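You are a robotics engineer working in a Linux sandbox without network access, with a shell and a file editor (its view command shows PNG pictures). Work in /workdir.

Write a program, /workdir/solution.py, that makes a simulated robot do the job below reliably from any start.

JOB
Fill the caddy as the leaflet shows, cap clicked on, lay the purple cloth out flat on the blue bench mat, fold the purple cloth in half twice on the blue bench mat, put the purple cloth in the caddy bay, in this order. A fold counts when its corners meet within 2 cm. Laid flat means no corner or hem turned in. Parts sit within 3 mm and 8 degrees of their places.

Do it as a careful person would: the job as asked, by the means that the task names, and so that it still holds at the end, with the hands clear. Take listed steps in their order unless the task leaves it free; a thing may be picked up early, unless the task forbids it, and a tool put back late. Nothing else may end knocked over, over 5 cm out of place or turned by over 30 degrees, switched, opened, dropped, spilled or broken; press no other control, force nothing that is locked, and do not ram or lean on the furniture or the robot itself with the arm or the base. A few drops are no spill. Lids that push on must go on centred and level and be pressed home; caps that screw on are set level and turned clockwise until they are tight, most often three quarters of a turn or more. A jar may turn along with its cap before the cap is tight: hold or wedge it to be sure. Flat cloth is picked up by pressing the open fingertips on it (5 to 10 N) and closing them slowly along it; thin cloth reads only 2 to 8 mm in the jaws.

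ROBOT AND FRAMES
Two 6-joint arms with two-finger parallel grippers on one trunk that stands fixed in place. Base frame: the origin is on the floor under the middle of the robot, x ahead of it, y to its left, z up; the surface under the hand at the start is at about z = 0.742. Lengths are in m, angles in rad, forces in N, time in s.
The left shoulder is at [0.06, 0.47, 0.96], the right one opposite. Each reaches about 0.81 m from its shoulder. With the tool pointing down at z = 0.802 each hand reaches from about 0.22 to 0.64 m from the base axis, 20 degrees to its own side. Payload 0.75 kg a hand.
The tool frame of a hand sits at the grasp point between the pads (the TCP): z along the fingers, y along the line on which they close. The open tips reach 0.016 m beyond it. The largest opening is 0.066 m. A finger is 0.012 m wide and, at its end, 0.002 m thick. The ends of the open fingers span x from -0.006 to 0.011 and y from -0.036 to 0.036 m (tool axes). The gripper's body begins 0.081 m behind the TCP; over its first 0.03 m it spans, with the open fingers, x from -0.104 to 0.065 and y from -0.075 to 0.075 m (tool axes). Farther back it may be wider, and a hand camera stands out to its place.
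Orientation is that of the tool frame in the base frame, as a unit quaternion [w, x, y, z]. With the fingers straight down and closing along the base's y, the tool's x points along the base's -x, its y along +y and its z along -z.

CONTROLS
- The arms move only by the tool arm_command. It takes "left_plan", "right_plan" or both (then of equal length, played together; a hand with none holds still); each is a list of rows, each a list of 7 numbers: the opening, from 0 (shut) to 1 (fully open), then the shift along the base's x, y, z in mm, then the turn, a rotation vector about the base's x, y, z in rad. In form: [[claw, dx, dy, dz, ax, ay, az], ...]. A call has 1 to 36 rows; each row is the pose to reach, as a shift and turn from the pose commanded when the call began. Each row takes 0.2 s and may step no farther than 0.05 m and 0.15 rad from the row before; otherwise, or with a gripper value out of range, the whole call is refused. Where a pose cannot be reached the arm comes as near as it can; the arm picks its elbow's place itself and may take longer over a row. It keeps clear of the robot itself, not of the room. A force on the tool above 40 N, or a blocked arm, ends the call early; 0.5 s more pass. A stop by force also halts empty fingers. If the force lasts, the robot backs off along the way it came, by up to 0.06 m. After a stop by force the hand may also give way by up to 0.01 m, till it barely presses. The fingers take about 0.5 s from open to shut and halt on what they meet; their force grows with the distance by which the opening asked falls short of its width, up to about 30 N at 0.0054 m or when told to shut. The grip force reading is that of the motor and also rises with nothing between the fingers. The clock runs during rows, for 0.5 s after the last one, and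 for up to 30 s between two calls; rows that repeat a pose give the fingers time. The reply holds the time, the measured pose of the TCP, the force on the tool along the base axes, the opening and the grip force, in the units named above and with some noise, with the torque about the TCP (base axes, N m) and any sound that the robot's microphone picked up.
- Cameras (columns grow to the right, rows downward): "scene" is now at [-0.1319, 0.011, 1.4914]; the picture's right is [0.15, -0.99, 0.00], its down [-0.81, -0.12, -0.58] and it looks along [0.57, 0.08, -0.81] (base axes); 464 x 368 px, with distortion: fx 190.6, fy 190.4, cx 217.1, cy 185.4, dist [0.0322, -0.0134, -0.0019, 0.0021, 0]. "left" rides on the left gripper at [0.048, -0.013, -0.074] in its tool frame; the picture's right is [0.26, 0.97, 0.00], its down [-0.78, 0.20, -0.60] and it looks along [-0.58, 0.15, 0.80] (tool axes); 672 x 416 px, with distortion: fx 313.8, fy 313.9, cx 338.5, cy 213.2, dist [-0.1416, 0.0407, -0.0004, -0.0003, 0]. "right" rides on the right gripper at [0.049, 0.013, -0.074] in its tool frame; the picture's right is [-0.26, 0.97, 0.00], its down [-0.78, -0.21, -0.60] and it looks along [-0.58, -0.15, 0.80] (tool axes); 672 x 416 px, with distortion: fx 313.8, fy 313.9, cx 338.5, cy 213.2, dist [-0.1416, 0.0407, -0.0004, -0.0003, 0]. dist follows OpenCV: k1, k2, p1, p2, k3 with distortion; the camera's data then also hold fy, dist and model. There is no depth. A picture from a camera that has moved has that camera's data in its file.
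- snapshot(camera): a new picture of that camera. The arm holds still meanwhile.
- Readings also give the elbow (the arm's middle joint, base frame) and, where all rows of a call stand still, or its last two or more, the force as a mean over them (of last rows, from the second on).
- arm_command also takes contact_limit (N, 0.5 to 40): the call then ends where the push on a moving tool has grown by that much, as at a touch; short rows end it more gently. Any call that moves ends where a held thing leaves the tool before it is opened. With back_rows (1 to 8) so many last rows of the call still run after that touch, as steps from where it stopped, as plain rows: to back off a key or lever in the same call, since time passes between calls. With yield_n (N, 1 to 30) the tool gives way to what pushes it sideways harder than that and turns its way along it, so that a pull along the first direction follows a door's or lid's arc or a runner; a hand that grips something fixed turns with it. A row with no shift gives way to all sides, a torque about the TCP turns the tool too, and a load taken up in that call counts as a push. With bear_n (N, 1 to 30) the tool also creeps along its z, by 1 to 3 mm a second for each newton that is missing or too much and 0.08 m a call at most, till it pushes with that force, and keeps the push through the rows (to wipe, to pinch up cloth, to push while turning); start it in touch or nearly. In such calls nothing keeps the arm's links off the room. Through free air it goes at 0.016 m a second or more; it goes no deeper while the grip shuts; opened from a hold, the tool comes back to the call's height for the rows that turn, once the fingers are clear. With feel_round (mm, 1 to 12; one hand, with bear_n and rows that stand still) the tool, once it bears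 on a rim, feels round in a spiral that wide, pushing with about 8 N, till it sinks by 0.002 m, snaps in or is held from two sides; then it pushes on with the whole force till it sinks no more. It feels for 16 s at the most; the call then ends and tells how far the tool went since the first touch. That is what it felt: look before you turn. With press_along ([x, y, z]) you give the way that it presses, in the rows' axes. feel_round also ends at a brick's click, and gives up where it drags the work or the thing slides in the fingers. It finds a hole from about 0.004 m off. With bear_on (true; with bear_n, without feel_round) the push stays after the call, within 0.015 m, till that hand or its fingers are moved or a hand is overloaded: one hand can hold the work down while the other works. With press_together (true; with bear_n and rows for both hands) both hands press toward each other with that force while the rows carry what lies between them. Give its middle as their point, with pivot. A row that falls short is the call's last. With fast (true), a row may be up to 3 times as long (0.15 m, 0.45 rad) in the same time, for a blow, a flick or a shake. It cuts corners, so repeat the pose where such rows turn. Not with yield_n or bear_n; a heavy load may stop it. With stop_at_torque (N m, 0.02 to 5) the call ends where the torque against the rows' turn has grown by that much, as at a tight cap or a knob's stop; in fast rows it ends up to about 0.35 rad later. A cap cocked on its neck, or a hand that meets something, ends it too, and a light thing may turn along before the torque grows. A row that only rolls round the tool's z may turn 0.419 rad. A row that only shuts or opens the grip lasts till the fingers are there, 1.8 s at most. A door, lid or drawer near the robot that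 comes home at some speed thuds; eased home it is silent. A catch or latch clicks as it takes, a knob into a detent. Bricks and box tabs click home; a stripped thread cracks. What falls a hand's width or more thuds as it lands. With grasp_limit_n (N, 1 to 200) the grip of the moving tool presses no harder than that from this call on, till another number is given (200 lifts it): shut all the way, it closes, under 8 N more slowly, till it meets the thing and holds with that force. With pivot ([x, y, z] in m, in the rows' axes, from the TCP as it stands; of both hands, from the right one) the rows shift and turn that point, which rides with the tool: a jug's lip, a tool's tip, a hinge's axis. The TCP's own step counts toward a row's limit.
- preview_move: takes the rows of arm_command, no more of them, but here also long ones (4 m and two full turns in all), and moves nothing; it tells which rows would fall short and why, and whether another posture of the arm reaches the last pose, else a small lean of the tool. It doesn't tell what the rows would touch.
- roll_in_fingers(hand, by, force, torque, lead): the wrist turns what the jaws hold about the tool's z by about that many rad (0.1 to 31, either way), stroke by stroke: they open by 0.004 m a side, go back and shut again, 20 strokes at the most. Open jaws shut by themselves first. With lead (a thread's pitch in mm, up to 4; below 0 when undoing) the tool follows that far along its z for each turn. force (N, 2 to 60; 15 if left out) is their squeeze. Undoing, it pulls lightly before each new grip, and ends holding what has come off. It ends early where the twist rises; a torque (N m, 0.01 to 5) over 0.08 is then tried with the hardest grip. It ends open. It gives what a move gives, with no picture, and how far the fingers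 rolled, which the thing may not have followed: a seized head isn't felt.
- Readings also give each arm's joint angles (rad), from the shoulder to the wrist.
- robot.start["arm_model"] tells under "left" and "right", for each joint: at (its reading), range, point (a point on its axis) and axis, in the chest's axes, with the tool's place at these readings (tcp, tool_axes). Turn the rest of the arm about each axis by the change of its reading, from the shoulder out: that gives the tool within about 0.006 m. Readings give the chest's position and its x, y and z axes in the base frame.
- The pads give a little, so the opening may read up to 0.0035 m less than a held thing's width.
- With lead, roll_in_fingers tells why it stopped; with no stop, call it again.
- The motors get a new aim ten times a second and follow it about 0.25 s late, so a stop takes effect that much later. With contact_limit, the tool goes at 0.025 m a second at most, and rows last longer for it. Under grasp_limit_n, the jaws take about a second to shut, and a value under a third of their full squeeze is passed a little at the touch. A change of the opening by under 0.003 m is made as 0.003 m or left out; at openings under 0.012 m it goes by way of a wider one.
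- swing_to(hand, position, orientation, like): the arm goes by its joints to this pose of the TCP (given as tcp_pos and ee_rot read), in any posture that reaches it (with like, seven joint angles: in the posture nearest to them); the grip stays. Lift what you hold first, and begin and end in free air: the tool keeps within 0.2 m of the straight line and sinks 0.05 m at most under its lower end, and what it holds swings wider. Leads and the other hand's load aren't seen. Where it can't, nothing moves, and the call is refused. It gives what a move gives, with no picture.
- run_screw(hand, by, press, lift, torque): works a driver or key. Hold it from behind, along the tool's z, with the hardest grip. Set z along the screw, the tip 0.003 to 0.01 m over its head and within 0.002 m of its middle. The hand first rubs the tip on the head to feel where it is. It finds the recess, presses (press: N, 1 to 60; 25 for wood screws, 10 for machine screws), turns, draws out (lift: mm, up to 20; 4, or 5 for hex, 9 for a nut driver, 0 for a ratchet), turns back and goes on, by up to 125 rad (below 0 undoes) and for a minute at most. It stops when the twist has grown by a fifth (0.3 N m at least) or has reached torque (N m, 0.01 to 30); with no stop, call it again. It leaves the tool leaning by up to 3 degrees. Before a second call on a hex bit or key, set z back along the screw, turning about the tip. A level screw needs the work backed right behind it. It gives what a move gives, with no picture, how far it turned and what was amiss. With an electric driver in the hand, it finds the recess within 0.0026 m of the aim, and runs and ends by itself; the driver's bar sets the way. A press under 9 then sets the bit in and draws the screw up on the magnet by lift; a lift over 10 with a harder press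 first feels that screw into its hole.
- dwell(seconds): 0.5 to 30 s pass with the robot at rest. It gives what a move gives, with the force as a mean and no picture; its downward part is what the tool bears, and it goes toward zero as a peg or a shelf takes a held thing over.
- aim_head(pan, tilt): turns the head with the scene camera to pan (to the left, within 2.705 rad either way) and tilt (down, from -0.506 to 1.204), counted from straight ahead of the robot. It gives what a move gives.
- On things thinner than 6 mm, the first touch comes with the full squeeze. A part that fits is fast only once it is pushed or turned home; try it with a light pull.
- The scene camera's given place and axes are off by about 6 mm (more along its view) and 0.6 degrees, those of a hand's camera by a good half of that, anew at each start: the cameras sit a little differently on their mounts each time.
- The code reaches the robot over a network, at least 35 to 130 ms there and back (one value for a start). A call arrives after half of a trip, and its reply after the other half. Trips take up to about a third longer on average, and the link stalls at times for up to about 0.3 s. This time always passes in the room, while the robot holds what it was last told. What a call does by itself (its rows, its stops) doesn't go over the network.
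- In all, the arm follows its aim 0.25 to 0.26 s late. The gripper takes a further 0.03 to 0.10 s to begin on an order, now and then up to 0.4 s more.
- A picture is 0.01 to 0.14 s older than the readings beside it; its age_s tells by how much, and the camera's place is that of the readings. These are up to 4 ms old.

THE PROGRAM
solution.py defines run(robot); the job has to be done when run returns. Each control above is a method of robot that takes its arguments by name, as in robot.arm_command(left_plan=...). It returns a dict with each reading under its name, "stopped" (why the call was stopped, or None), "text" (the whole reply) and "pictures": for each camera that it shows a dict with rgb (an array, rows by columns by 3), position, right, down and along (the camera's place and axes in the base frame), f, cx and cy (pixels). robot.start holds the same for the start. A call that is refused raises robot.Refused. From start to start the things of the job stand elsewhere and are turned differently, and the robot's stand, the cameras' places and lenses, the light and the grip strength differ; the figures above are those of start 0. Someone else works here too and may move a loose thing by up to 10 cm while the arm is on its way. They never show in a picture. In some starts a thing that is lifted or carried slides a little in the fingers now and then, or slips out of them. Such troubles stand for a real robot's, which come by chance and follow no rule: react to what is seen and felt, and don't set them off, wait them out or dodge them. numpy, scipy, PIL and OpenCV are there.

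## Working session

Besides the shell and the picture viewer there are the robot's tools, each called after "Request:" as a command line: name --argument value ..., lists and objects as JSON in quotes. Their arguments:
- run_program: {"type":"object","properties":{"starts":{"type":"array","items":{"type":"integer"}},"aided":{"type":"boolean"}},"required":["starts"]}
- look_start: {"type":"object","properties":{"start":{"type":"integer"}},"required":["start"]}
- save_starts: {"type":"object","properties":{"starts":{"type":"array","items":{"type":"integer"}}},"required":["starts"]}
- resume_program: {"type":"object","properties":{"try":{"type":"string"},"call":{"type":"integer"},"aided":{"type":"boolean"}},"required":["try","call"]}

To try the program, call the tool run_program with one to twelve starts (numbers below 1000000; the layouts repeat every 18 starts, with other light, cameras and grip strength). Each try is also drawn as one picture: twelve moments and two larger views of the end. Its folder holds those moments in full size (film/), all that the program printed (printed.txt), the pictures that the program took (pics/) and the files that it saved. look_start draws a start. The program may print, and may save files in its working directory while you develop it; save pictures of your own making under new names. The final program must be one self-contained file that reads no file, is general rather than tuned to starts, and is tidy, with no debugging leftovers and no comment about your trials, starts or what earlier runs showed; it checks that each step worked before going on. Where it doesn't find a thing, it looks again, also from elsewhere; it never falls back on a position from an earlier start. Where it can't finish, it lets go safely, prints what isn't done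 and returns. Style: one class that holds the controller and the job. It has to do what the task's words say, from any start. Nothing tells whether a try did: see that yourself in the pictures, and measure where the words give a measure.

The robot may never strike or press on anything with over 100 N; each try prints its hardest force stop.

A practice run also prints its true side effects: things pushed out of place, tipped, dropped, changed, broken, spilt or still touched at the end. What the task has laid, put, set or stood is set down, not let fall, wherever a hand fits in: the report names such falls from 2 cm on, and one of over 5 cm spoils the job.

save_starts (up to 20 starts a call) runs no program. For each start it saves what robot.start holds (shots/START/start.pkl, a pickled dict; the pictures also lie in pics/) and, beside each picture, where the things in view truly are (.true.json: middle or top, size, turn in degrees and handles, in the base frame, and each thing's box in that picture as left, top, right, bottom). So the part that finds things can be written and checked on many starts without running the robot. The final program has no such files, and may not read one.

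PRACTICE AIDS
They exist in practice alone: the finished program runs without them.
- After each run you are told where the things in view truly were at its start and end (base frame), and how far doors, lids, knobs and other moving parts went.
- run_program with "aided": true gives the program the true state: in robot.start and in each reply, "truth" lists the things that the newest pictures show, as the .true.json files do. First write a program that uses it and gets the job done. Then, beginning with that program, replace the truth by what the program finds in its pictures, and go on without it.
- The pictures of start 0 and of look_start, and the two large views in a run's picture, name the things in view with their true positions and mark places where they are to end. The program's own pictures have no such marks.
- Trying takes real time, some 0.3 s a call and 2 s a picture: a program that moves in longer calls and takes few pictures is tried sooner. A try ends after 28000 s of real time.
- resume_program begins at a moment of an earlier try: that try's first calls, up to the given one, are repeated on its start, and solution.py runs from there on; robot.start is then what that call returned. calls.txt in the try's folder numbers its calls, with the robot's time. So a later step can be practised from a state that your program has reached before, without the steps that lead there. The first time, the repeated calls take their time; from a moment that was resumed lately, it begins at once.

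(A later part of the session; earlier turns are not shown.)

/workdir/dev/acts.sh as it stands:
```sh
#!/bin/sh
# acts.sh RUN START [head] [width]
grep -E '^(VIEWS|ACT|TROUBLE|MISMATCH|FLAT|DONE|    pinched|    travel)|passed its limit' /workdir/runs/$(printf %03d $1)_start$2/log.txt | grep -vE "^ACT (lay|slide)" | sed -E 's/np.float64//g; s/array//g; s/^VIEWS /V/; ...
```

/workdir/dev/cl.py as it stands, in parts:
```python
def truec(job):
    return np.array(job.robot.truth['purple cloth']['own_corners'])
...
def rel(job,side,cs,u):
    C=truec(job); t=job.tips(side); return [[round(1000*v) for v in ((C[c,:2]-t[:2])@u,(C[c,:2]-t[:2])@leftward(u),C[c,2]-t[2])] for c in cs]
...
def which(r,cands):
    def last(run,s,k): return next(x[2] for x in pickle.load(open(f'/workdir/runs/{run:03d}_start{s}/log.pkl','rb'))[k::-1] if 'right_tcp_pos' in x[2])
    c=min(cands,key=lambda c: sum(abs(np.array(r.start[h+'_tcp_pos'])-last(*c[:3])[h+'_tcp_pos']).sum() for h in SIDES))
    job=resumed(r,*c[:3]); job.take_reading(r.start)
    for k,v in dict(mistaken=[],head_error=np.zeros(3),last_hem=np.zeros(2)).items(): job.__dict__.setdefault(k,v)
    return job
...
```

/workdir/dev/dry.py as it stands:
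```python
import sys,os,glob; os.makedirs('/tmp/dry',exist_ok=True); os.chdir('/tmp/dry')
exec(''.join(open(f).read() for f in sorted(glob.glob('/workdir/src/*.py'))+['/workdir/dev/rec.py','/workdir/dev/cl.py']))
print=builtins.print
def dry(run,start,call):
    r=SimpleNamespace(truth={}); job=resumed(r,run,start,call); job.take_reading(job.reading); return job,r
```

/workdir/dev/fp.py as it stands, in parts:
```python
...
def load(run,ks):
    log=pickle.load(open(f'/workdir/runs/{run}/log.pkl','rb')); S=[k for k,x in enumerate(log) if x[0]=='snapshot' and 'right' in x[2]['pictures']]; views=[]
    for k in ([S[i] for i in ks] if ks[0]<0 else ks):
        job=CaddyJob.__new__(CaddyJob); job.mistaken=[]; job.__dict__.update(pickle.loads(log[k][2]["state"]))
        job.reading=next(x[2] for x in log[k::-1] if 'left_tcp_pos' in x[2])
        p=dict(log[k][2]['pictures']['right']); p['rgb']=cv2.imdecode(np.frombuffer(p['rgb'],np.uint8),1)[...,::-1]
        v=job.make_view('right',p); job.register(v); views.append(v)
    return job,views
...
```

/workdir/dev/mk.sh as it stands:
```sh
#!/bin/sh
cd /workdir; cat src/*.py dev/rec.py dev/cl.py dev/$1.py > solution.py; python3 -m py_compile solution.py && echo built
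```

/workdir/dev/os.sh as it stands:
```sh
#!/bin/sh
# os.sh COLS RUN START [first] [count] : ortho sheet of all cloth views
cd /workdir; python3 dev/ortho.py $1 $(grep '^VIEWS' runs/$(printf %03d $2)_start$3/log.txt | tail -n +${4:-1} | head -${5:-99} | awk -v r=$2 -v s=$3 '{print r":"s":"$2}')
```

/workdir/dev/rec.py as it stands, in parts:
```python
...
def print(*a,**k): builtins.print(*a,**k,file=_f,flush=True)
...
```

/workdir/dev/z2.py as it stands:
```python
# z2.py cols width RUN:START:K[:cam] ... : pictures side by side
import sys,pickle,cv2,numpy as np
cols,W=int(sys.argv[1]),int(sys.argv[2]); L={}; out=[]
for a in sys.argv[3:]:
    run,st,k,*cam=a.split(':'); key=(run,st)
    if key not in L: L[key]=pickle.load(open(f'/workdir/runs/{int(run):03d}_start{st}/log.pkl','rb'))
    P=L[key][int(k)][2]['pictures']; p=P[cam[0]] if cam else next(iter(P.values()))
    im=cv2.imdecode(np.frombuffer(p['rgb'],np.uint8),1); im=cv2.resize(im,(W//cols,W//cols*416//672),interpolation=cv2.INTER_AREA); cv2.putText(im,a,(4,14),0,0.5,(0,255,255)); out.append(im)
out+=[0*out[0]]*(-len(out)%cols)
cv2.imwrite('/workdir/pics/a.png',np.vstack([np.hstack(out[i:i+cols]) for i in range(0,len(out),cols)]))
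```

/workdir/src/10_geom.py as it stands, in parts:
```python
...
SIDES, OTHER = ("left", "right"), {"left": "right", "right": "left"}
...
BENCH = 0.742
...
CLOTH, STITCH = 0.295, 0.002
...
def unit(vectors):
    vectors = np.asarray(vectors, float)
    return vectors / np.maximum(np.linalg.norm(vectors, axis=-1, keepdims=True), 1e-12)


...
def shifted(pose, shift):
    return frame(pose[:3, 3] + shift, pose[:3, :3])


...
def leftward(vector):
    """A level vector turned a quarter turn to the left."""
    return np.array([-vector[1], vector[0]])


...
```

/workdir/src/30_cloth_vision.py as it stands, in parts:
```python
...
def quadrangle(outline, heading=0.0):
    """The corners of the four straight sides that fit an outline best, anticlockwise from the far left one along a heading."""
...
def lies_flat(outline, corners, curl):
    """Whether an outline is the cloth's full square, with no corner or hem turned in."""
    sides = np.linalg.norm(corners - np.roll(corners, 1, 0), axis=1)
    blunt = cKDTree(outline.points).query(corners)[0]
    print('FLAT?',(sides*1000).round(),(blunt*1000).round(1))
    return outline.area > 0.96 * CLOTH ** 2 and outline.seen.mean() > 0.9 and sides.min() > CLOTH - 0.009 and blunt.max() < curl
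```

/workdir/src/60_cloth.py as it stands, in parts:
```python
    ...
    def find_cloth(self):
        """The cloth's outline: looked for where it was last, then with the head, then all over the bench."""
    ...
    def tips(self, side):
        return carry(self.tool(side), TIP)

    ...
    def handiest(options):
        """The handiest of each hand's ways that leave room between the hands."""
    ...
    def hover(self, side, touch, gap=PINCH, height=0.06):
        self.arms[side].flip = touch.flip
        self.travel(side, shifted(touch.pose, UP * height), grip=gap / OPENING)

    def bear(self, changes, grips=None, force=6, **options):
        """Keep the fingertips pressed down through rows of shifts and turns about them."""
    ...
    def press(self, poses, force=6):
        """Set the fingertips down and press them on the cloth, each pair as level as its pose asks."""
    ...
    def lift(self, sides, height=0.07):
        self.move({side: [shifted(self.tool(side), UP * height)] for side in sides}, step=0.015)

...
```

```bash
cd /workdir; sh dev/acts.sh 107 19 99 120; python3 dev/hj.py 107 19; grep "^  #" runs/107_start19/log.txt | sed -n '13,24p' | awk '{print $1,$3,$5,$NF}' | tr '\n' '|'; python3 dev/z2.py 3 1800 107:19:15:left 107:19:17:left 107:19:17:right 107:19:18:left 107:19:19:left 107:19:22
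```

```text
V2,4 a1.0 t1.0|FLAT? [297 296 297 299.] [2.4 3.4 3.4 5.2]|[294 293 294 294] [4 1 1 1]|HANG Pout 1.38 [(2,5),(3,4)]|leans [(-0.0),(-0.0)] [(0.63),(0.63),(0.63),(0.63),(0.63),(0.63),(0.55),(0.38),(0.29)]|p [.22,.19]
V24,26 a0.92 t0.9 seen 0.99|FLAT? [294 269 298 280.] [2.5 4.6 2.7 8.7]|[298 267 289 268] [2 1 1 1]|
19 (14, [[6, 12, 1], [12, -11, 2]]) (19, [[7, 11, -9], [15, -9, -9]], 269, [13, 15], [0.0019, 0.0022]) after [[16, 5, 1], [13, -15, 1]]
#13 arm_command n=11 one|#14 arm_command n=3 w=7.0|#15 arm_command n=5 w=3.9|#16 arm_command n=24 w=16.2|#17 dwell 1.5} w=5.6|#18 arm_command n=36 w=22.0|#19 arm_command n=6 w=4.8|#20 arm_command n=4 w=2.7|#21 arm_command n=7 w=1.3|#22 arm_command n=17 w=2.3|#23 arm_command n=12 w=2.2|#24 {'camera':  'left'}|Traceback (most recent call last):
  File "/workdir/dev/z2.py", line 7, in <module>
    P=L[key][int(k)][2]['pictures']; p=P[cam[0]] if cam else next(iter(P.values()))
                                       ~^^^^^^^^
KeyError: 'left'
```

View /workdir/pics/a.png

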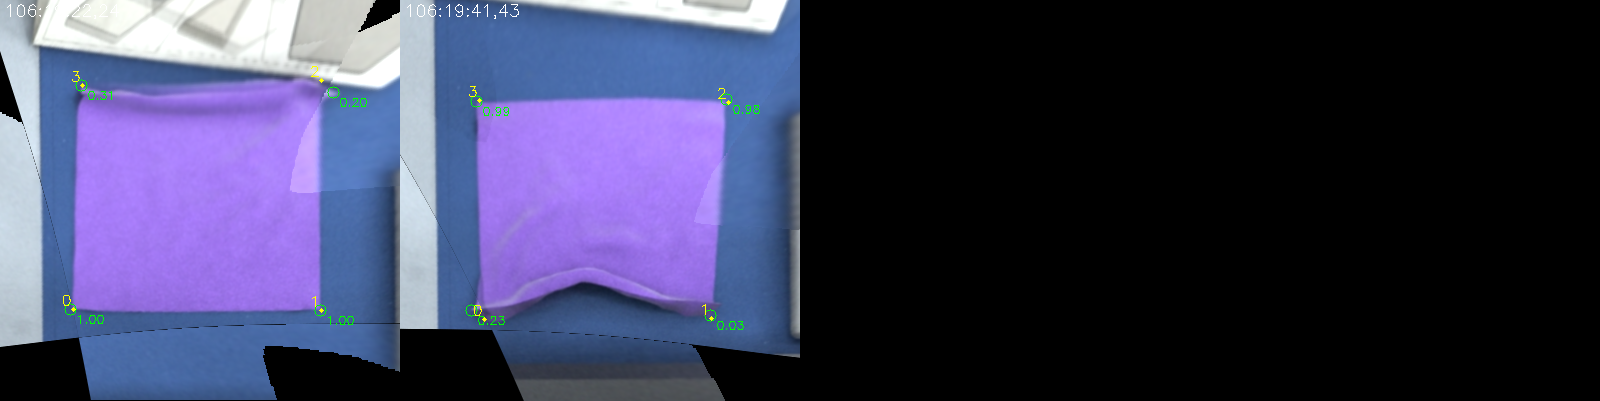

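```bash
cd /workdir && python3 - <<'E'
import pickle
L=pickle.load(open('runs/107_start19/log.pkl','rb'))
print([(k,list(L[k][2].get('pictures',{}))) for k in range(14,25)])
E
ls runs/107_start19/film; python3 - <<'E'
import cv2,glob,numpy as np
f=sorted(glob.glob('/workdir/runs/107_start19/film/*.png')); I=[cv2.imread(x) for x in f[4:10]]; print(I[0].shape)
I=[cv2.resize(i,(600,600*i.shape[0]//i.shape[1])) for i in I]; cv2.imwrite('/workdir/pics/a.png',np.vstack([np.hstack(I[:3]),np.hstack(I[3:])]))
E
```

```text
[(14, []), (15, []), (16, []), (17, []), (18, []), (19, []), (20, []), (21, []), (22, []), (23, []), (24, ['left'])]
00_259s.png
01_259s.png
02_276s.png
03_276s.png
04_292s.png
05_292s.png
06_313s.png
07_313s.png
08_332s.png
09_332s.png
10_332s.png
11_332s.png
(400, 640, 3)
```

View /workdir/pics/a.png

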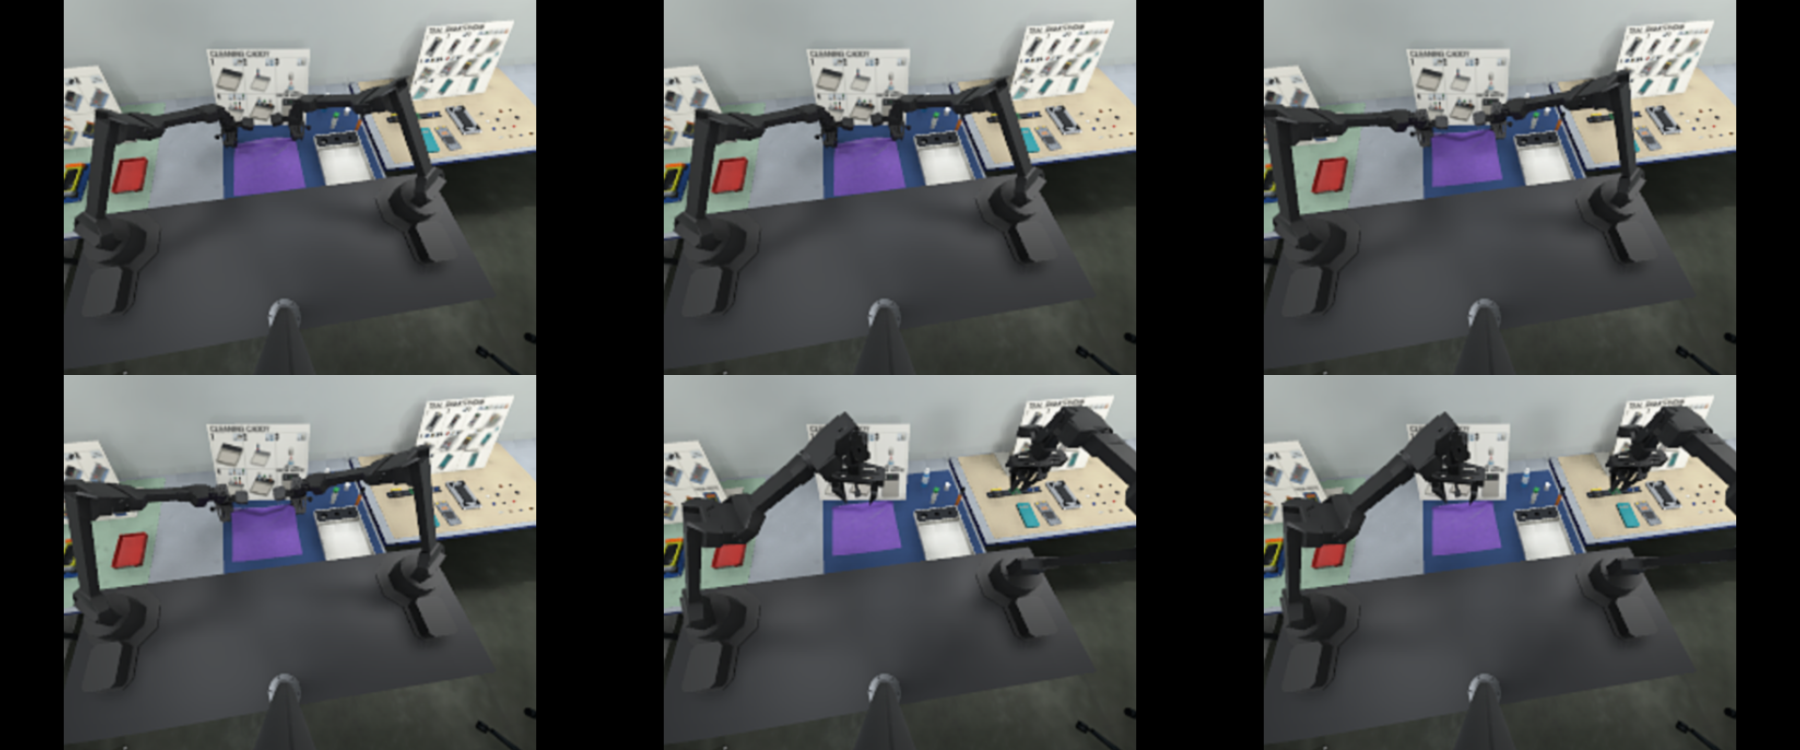

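```bash
cd /workdir && cat >> src/70_spread.py <<'E'

    def smooth_out(self, outline, way):
        """Press on the corners of the far (way 1) or near (way -1) hem and draw them outwards, which pulls out its roll."""
        corners = quadrangle(outline)
        ends, roots = (corners[[0, 3]], corners[[1, 2]])[::way]
        ends = outline.points[cKDTree(outline.points).query(ends)[1]]
        ahead = leftward(unit(roots[1] - roots[0])) * way
        strokes = np.clip(roots + (CLOTH + 0.012) * ahead - ends, -0.06, 0.06)
        insets = 0.009 * (np.outer((1, -1), unit(roots[1] - roots[0])) - ahead)
        touches = self.handiest({side: self.touches(side, end + inset, 0.0, stroke, 0.0)
                                 for side, end, inset, stroke in zip(SIDES, ends, insets, strokes)})
        print('ACT SMOOTH',(strokes*1000).round().tolist())
        for side in SIDES:
            self.hover(side, touches[side], 0.0)
        self.press({side: touch.pose for side, touch in touches.items()}, 5)
        print('ACT at',[rel(self,side,[int(np.argmin(np.linalg.norm(truec(self)-self.tips(side),axis=1)))],np.array([1,0])) for side in SIDES])
        self.bear({side: np.outer(np.linspace(0, 1, 11)[1:], np.r_[stroke, np.zeros(4)]) for side, stroke in zip(SIDES, strokes)}, force=5)
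        print('ACT at',[rel(self,side,[int(np.argmin(np.linalg.norm(truec(self)-self.tips(side),axis=1)))],np.array([1,0])) for side in SIDES])
        self.lift(SIDES)
E
cat > dev/e63.py <<'E'
def main(r):
    job=which(r,[(107,19,26),(106,19,24),(105,19,25),(106,19,43)]); job.spent=[]
    for k in (0,1):
        o=job.find_cloth(); c=quadrangle(o); lies_flat(o,c,0.01); C=truec(job); print('ACT',(np.linalg.norm(C-np.roll(C,-1,0),axis=1)*1000).round().astype(int),((C[:,2]-BENCH)*1000).round().astype(int))
        if k: break
        job.leaflet=shifted(job.leaflet,(0.012,0,0))
        job.smooth_out(o,1 if C[:,0].mean()>0.4 else -1)
E
sh dev/mk.sh e63
```

```text
built
```

Request:
resume_program --try "runs/107_start19" --call 26 --aided true

```text
start 19: the program ran to its end; ended at 71 s after 1 calls; force stops 0; side effects: none; picture: runs/108_start19/film.png
truly, at the start (base frame, m): screen cleaner bottle middle [0.648, -0.327, 0.791], turned -80.0 degrees; swab tube middle [0.531, -0.343, 0.784], turned -100.0 degrees; dust brush middle [0.499, -0.453, 0.793], turned -108.0 degrees; spray cap middle [0.611, -0.434, 0.756], turned 99.0 degrees; purple cloth middle [0.441, 0.315, 0.755], its own corners [[0.45, 0.382, 0.748], [0.411, 0.316, 0.741], [0.44, 0.197, 0.741], [0.53, 0.372, 0.741]], 24% lying open; blue bench mat top [0.455, -0.15, 0.742], turned -90.0 degrees; caddy bay top [0.301, -0.335, 0.746], turned -90.0 degrees; cleaning caddy middle [0.335, -0.335, 0.757], turned -90.0 degrees; leaflet middle [0.69, -0.021, 0.875], turned -98.0 degrees
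truly, at the end (base frame, m): screen cleaner bottle middle [0.648, -0.327, 0.791], turned -80.0 degrees; swab tube middle [0.531, -0.343, 0.784], turned -100.0 degrees; dust brush middle [0.499, -0.453, 0.793], turned -108.0 degrees; spray cap middle [0.611, -0.434, 0.756], turned 99.0 degrees; purple cloth middle [0.441, 0.315, 0.755], its own corners [[0.45, 0.382, 0.748], [0.411, 0.316, 0.741], [0.44, 0.197, 0.741], [0.53, 0.372, 0.741]], 24% lying open; blue bench mat top [0.455, -0.15, 0.742], turned -90.0 degrees; caddy bay top [0.301, -0.335, 0.746], turned -90.0 degrees; cleaning caddy middle [0.335, -0.335, 0.757], turned -90.0 degrees; back cover middle [0.385, -0.755, 0.748], turned -95.0 degrees; slim battery middle [0.53, -0.665, 0.756], turned -90.0 degrees; leaflet middle [0.69, -0.021, 0.875], turned -98.0 degrees; red scrap tray middle [0.38, 0.57, 0.754], turned -90.0 degrees; main board middle [0.53, -0.755, 0.756], turned -90.0 degrees; board rest middle [0.53, -0.755, 0.747], turned -90.0 degrees
<run_path>.Trouble: the left arm was stopped on its way
```

```bash
cd /workdir; sh dev/acts.sh 108 19 99 120; tail -3 runs/108_start19/log.txt | cut -c1-200; sh dev/os.sh 2 108 19
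```

```text
  File "solution.py", line 847, in travel
    raise Trouble(f"the {side} arm was stopped on its way")
<run_path>.Trouble: the left arm was stopped on its wayTraceback (most recent call last):
  File "/workdir/dev/ortho.py", line 25, in <module>
    sheet(ims,int(sys.argv[1]),'/workdir/pics/a.png')
    ~~~~~^^^^^^^^^^^^^^^^^^^^^^^^^^^^^^^^^^^^^^^^^^^^
  File "/workdir/dev/view.py", line 10, in sheet
    H=max(i.shape[0] for i in ims);W=max(i.shape[1] for i in ims)
ValueError: max() iterable argument is empty
```

View /workdir/pics/a.png

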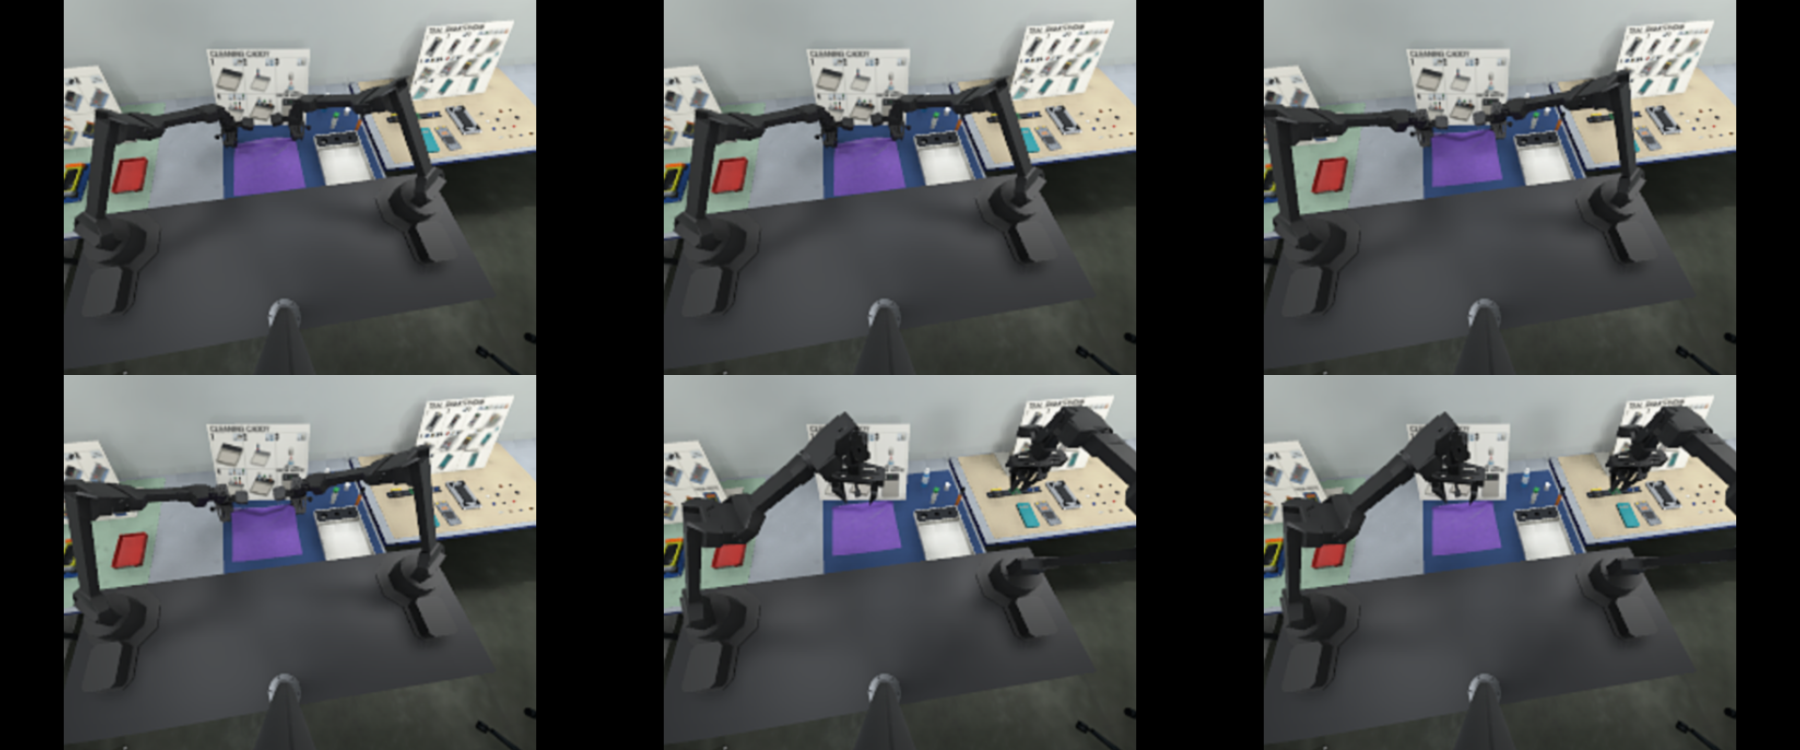

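```bash
cd /workdir; wc -l src/*.py; cat dev/mk.sh; ls dev; ls runs | tail -5
```

```text
   293 src/10_geom.py
   279 src/20_vision.py
   101 src/30_cloth_vision.py
   328 src/40_robot.py
   414 src/50_parts.py
   235 src/60_cloth.py
   162 src/70_spread.py
   139 src/80_fold.py
    42 src/85_stow.py
    46 src/90_job.py
  2039 total
#!/bin/sh
cd /workdir; cat src/*.py dev/rec.py dev/cl.py dev/$1.py > solution.py; python3 -m py_compile solution.py && echo built
acts.sh
ba1.py
ba2.py
base.py
bav.pkl
c1.py
c2.py
c3.py
c4.py
cal1.py
cal2.py
cal3.py
cal4.py
cal5.py
cal6.py
cl.py
col1.py
cs.py
dry.py
dry2.py
dryrun.py
e1.py
e10.py
e11.py
e12.py
e13.py
e14.py
e15.py
e16.py
e17.py
e18.py
e19.py
e2.py
e20.py
e21.py
e22.py
e23.py
e24.py
e25.py
e26.py
e27.py
e28.py
e29.py
e3.py
e30.py
e31.py
e32.py
e33.py
e34.py
e35.py
e36.py
e37.py
e38.py
e4.py
e40.py
e41.py
e42.py
e43.py
e44.py
e45.py
e46.py
e47.py
e48.py
e49.py
e5.py
e50.py
e50x.py
e51.py
e52.py
e52x.py
e53.py
e54.py
e55.py
e56.py
e57.py
e6.py
e60.py
e61.py
e62.py
e63.py
e7.py
e8.py
e9.py
feat.py
feat2.py
feat3.py
finger.pkl
fp.py
fp2.py
fq.py
fr1.py
fs.sh
g1.py
geo.py
gp.py
gp2.py
hg.py
hj.py
hm.py
id1.py
id2.py
kin.py
kq.py
lay.pkl
lay.py
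lb.py
lf.py
lg.sh
lm.py
mk.sh
mp.py
off.py
ortho.py
os.sh
poses.pkl
ps.sh
pv.pkl
pv.py
rec.py
sh.sh
snaps.sh
sp.py
t1.py
t2.py
t3.py
t4.py
t5.py
t6.py
t7.py
t8.py
tp.py
tr.py
v2.py
v3.py
view.py
z.py
z2.py
zc.py
104_start19
105_start19
106_start19
107_start19
108_start19
```

```bash
cd /workdir; cat src/70_spread.py
```

```text
    # ------------------------------------------------------------ laying the cloth flat

    def sheet_place(self):
        """Where the middle of the flat cloth's near hem belongs."""
        x, y = self.belief[self.slots["mat"]][:2]
        return np.array([x - MAT_HALF[0] + 0.004, np.clip(0, y + 0.09, y + 0.175)])

    def lay_flat(self):
        """Work the cloth until it lies flat on the mat; return its corners."""
        for attempt in range(1, 9):
            try:
                outline = self.find_cloth()
                corners = quadrangle(outline)
                if outline.area>0.9*CLOTH**2 and lies_flat(outline, corners, 0.015) and outside(self.landmark("mat"), MAT_HALF, corners).max() < 0.006:
                    return corners
                (attempt % 7 and self.hang_out(outline)) or self.drag_out(outline)
            except Trouble as trouble:
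                print('TROUBLE',trouble)
                self.put_down()
        raise Trouble("the cloth does not lie flat on the mat")

    def freshness(self, corner):
        """Less for a corner each time that taking it has left it where it was."""
        return 0.4 ** sum(np.linalg.norm(corner.point - point) < 0.012 for point in self.spent)

    def corner_touches(self, side, corner, hem, bite, flips=(0, 1)):
        """The ways to take a corner with the fingers closing along one of its hems; bite is their middle's place along both."""
        along = corner.hems[hem]
        across = leftward(along) * np.sign(cross(along, corner.inward))
        return self.touches(side, corner.point + bite[0] * along + bite[1] * across, heading_of(across), flips=flips)

    def aim_at_corner(self, side, touch, corner, hem, bite):
        """Go over a corner and correct the touch by a close look."""
        self.spent.append(corner.point)
        self.hover(side, touch)
        for seen in cloth_corners(self.close_up(side, corner.point)):
            if np.linalg.norm(seen.point - corner.point) < 0.022 and seen.inward @ corner.inward > 0.85:
                return min(self.corner_touches(side, seen, hem, bite, [touch.flip]), default=touch,
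                           key=lambda other: abs(other.lean - touch.lean))
        return touch

    def scoop_corner(self, side, touch, corner, hem):
        """Scoop up a corner along one of its hems, with a fresh look for each try."""
        for _ in range(3):
            touch = self.aim_at_corner(side, touch, corner, hem, SCOOP_BITE)
            if self.scoop(side, touch, corner.hems[hem]):
                return
        raise Trouble("a corner of the cloth does not come up")

    def drag_out(self, outline):
        """Pinch a corner and drag the cloth by it to where both hands reach, which draws its hems straight."""
        side, sign, hem = ("left", 1, 1) if outline.centre[1] > -0.1 else ("right", -1, 0)
        goal, bite = np.array([0.29, -0.06 * sign]), PINCH_BITE

        def promise(corner):
            leading = unit(corner.point - outline.centre) @ unit(goal - outline.centre)
            shadow = np.roll(outline.shadow, 12 - corner.index)[:25].mean()
            return self.freshness(corner) * (0.1 + corner.score) * np.exp(2 * leading - 3 * shadow)
        for corner in sorted(cloth_corners(outline), key=promise, reverse=True):
            for touch in self.corner_touches(side, corner, hem, bite)[:1]:
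                self.park(OTHER[side])
                report(self,'DRAG',[corner])
                self.pinch({side: self.aim_at_corner(side, touch, corner, hem, bite).pose})
                heading = touch.heading + np.clip((1.1 * sign - touch.heading + np.pi) % (2 * np.pi) - np.pi, -1, 1)
                end = self.handiest({side: self.touches(side, goal, heading, flips=[touch.flip])})[side].pose
                detour = [shifted(end, (0.06, 0.26 * sign, 0.25))] * int(np.linalg.norm(corner.point - goal) < 0.12)
                self.bring({side: [shifted(self.tool(side), UP * 0.015), *detour, shifted(end, UP * 0.025)]}, 0.02)
                self.cloth = goal + (0.06, 0.14 * sign)
                self.unpinch(side, end, 0.03 * bearing(heading - sign * np.pi / 2))
                return True
        raise Trouble("no corner of the cloth can be reached")

    def unpinch(self, side, pose, shift):
        """Set pinched cloth down and open the fingers along it as they shift, so that the ridge lies flat again."""
        shares = np.linspace(0.1, 1, 10)
        self.press({side: pose}, 3)
        self.bear({side: np.outer(shares, np.r_[shift, 0, 0, 0])}, {side: shares * PINCH / OPENING}, 3)
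        self.lift([side])

    def hang_out(self, outline):
        """Take both ends of a hem, let the cloth hang and lay it down again; False if no hem can be taken."""
        spread = outline.area > 0.65 * CLOTH ** 2

        def promise(hem):
            just_held = np.linalg.norm((hem.ends[0].point + hem.ends[1].point) / 2 - self.last_hem) < 0.07
            return hem.score * np.prod([self.freshness(end) for end in hem.ends]) * (0.1 if just_held else 1 + 0.5 * abs(hem.along[1]))
        for hem in sorted((hem for hem in cloth_hems(outline) if promise(hem) > (0.02 if spread else 0.1)), key=promise, reverse=True):
            inwards = hem.along @ (0.3, -1) > 0
            ends = dict(zip(SIDES, (0, 1) if inwards else (1, 0)))
            clean = spread and hem.length > CLOTH - 0.015 and min(end.score for end in hem.ends) > 0.2
            bite = SCOOP_BITE if clean else PINCH_BITE
            try:
                touches = self.handiest({side: self.corner_touches(side, hem.ends[end], 1 - end, bite, [0]) for side, end in ends.items()})
            except Trouble:
                continue
            report(self,f'HANG {"S" if clean else "P"}{"in" if inwards else "out"} {promise(hem):.2f}',hem.ends)
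            laying = self.laying(inwards, CLOTH / 2 - (0.007 if clean else 0.012))
            lifting = self.plan([*self.lifting(touches["left"].place, touches["right"].place, 0 if inwards else 0.7), laying[0]])
            laying = self.plan(laying[1:])
            print('ACT leans',[round(t.pose[0,2],2) for t in touches.values()],[round(p[0,2],2) for p in lifting['left']+laying['left']])
            if clean:
                self.hover("right", touches["right"])
                for side, end in ends.items():
                    self.scoop_corner(side, touches[side], hem.ends[end], 1 - end)
            else:
                self.pinch({side: self.aim_at_corner(side, touches[side], hem.ends[ends[side]], 1 - ends[side], bite).pose
                            for side in SIDES[::-1]})
            self.bring(lifting, 0.02, free=False)
            self.take_reading(self.robot.dwell(seconds=1.5))
            self.bring(laying, 0.012, free=False)
            self.last_hem = (self.tips("left") + self.tips("right"))[:2] / 2
            self.cloth = self.last_hem + (0.14 if inwards else -0.14, 0)
            self.release(SIDES)
            self.lift(SIDES)
            return True
        return False

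    def lifting(self, left, right, lead):
        """The stations on the way up with a hem that is taken at two places."""
        yaw = (heading_of(right - left) + 1.5 * np.pi) % (2 * np.pi) - 1.5 * np.pi
        centre, start, goal = (left + right) / 2, np.linalg.norm(right - left) / 2, self.sheet_place() + (0.17, 0)
        return [self.between_hands(centre + share * (goal - centre), 0.08 + 0.12 * share, yaw - share * (yaw + np.pi / 2),
                                   start + share * (max(start, 0.125) - start), lead) for share in (0.2, 0.6, 1)]

    def laying(self, inwards, half):
        """The stations that set a hanging cloth's lower hem on the mat, lay the cloth down from there and draw it taut."""
        edge, y = self.sheet_place()
        for far in np.arange(max(edge + 0.34, 0.57), 0.5, -0.01):
            if self.from_leaflet(np.outer((-0.5, 0, 0.5), (0, CLOTH)) + (far, y)).min() > 0.005:
                break
        if inwards:
            start, end, leads = far, max(far - 0.335, edge + 0.015, 0.215), (0.3, 0.3, 0, -0.3, -0.4, -0.45)
        else:
            start, end, leads = max(far - 0.35, 0.19), far - 0.015, (0.75, 0.75, 0.7, 0.55, 0.4, 0.3)
        print('ACT lay',round(start,3),round(end,3))
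        way = np.sign(end - start)
        return [self.between_hands(np.array([x, y]), height, -np.pi / 2, half, lead) for x, height, lead in zip(
            [*(start + way * np.array([0, 0.03, 0.145, 0.255])), end - 0.03 * way, end], (0.30, 0.262, 0.17, 0.06, 0.028, 0.016), leads)]

    def from_leaflet(self, places):
        """How far places lie from the leaflet's foot."""
        return outside(self.leaflet @ frame((LEAFLET_FOOT / 2, 0, 0)), (LEAFLET_FOOT / 2, LEAFLET_HALF), places)

    def smooth_out(self, outline, way):
        """Press on the corners of the far (way 1) or near (way -1) hem and draw them outwards, which pulls out its roll."""
        corners = quadrangle(outline)
        ends, roots = (corners[[0, 3]], corners[[1, 2]])[::way]
        ends = outline.points[cKDTree(outline.points).query(ends)[1]]
        ahead = leftward(unit(roots[1] - roots[0])) * way
        strokes = np.clip(roots + (CLOTH + 0.012) * ahead - ends, -0.06, 0.06)
        insets = 0.009 * (np.outer((1, -1), unit(roots[1] - roots[0])) - ahead)
        touches = self.handiest({side: self.touches(side, end + inset, 0.0, stroke, 0.0)
                                 for side, end, inset, stroke in zip(SIDES, ends, insets, strokes)})
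        print('ACT SMOOTH',(strokes*1000).round().tolist())
        for side in SIDES:
            self.hover(side, touches[side], 0.0)
        self.press({side: touch.pose for side, touch in touches.items()}, 5)
        print('ACT at',[rel(self,side,[int(np.argmin(np.linalg.norm(truec(self)-self.tips(side),axis=1)))],np.array([1,0])) for side in SIDES])
        self.bear({side: np.outer(np.linspace(0, 1, 11)[1:], np.r_[stroke, np.zeros(4)]) for side, stroke in zip(SIDES, strokes)}, force=5)
        print('ACT at',[rel(self,side,[int(np.argmin(np.linalg.norm(truec(self)-self.tips(side),axis=1)))],np.array([1,0])) for side in SIDES])
        self.lift(SIDES)
```

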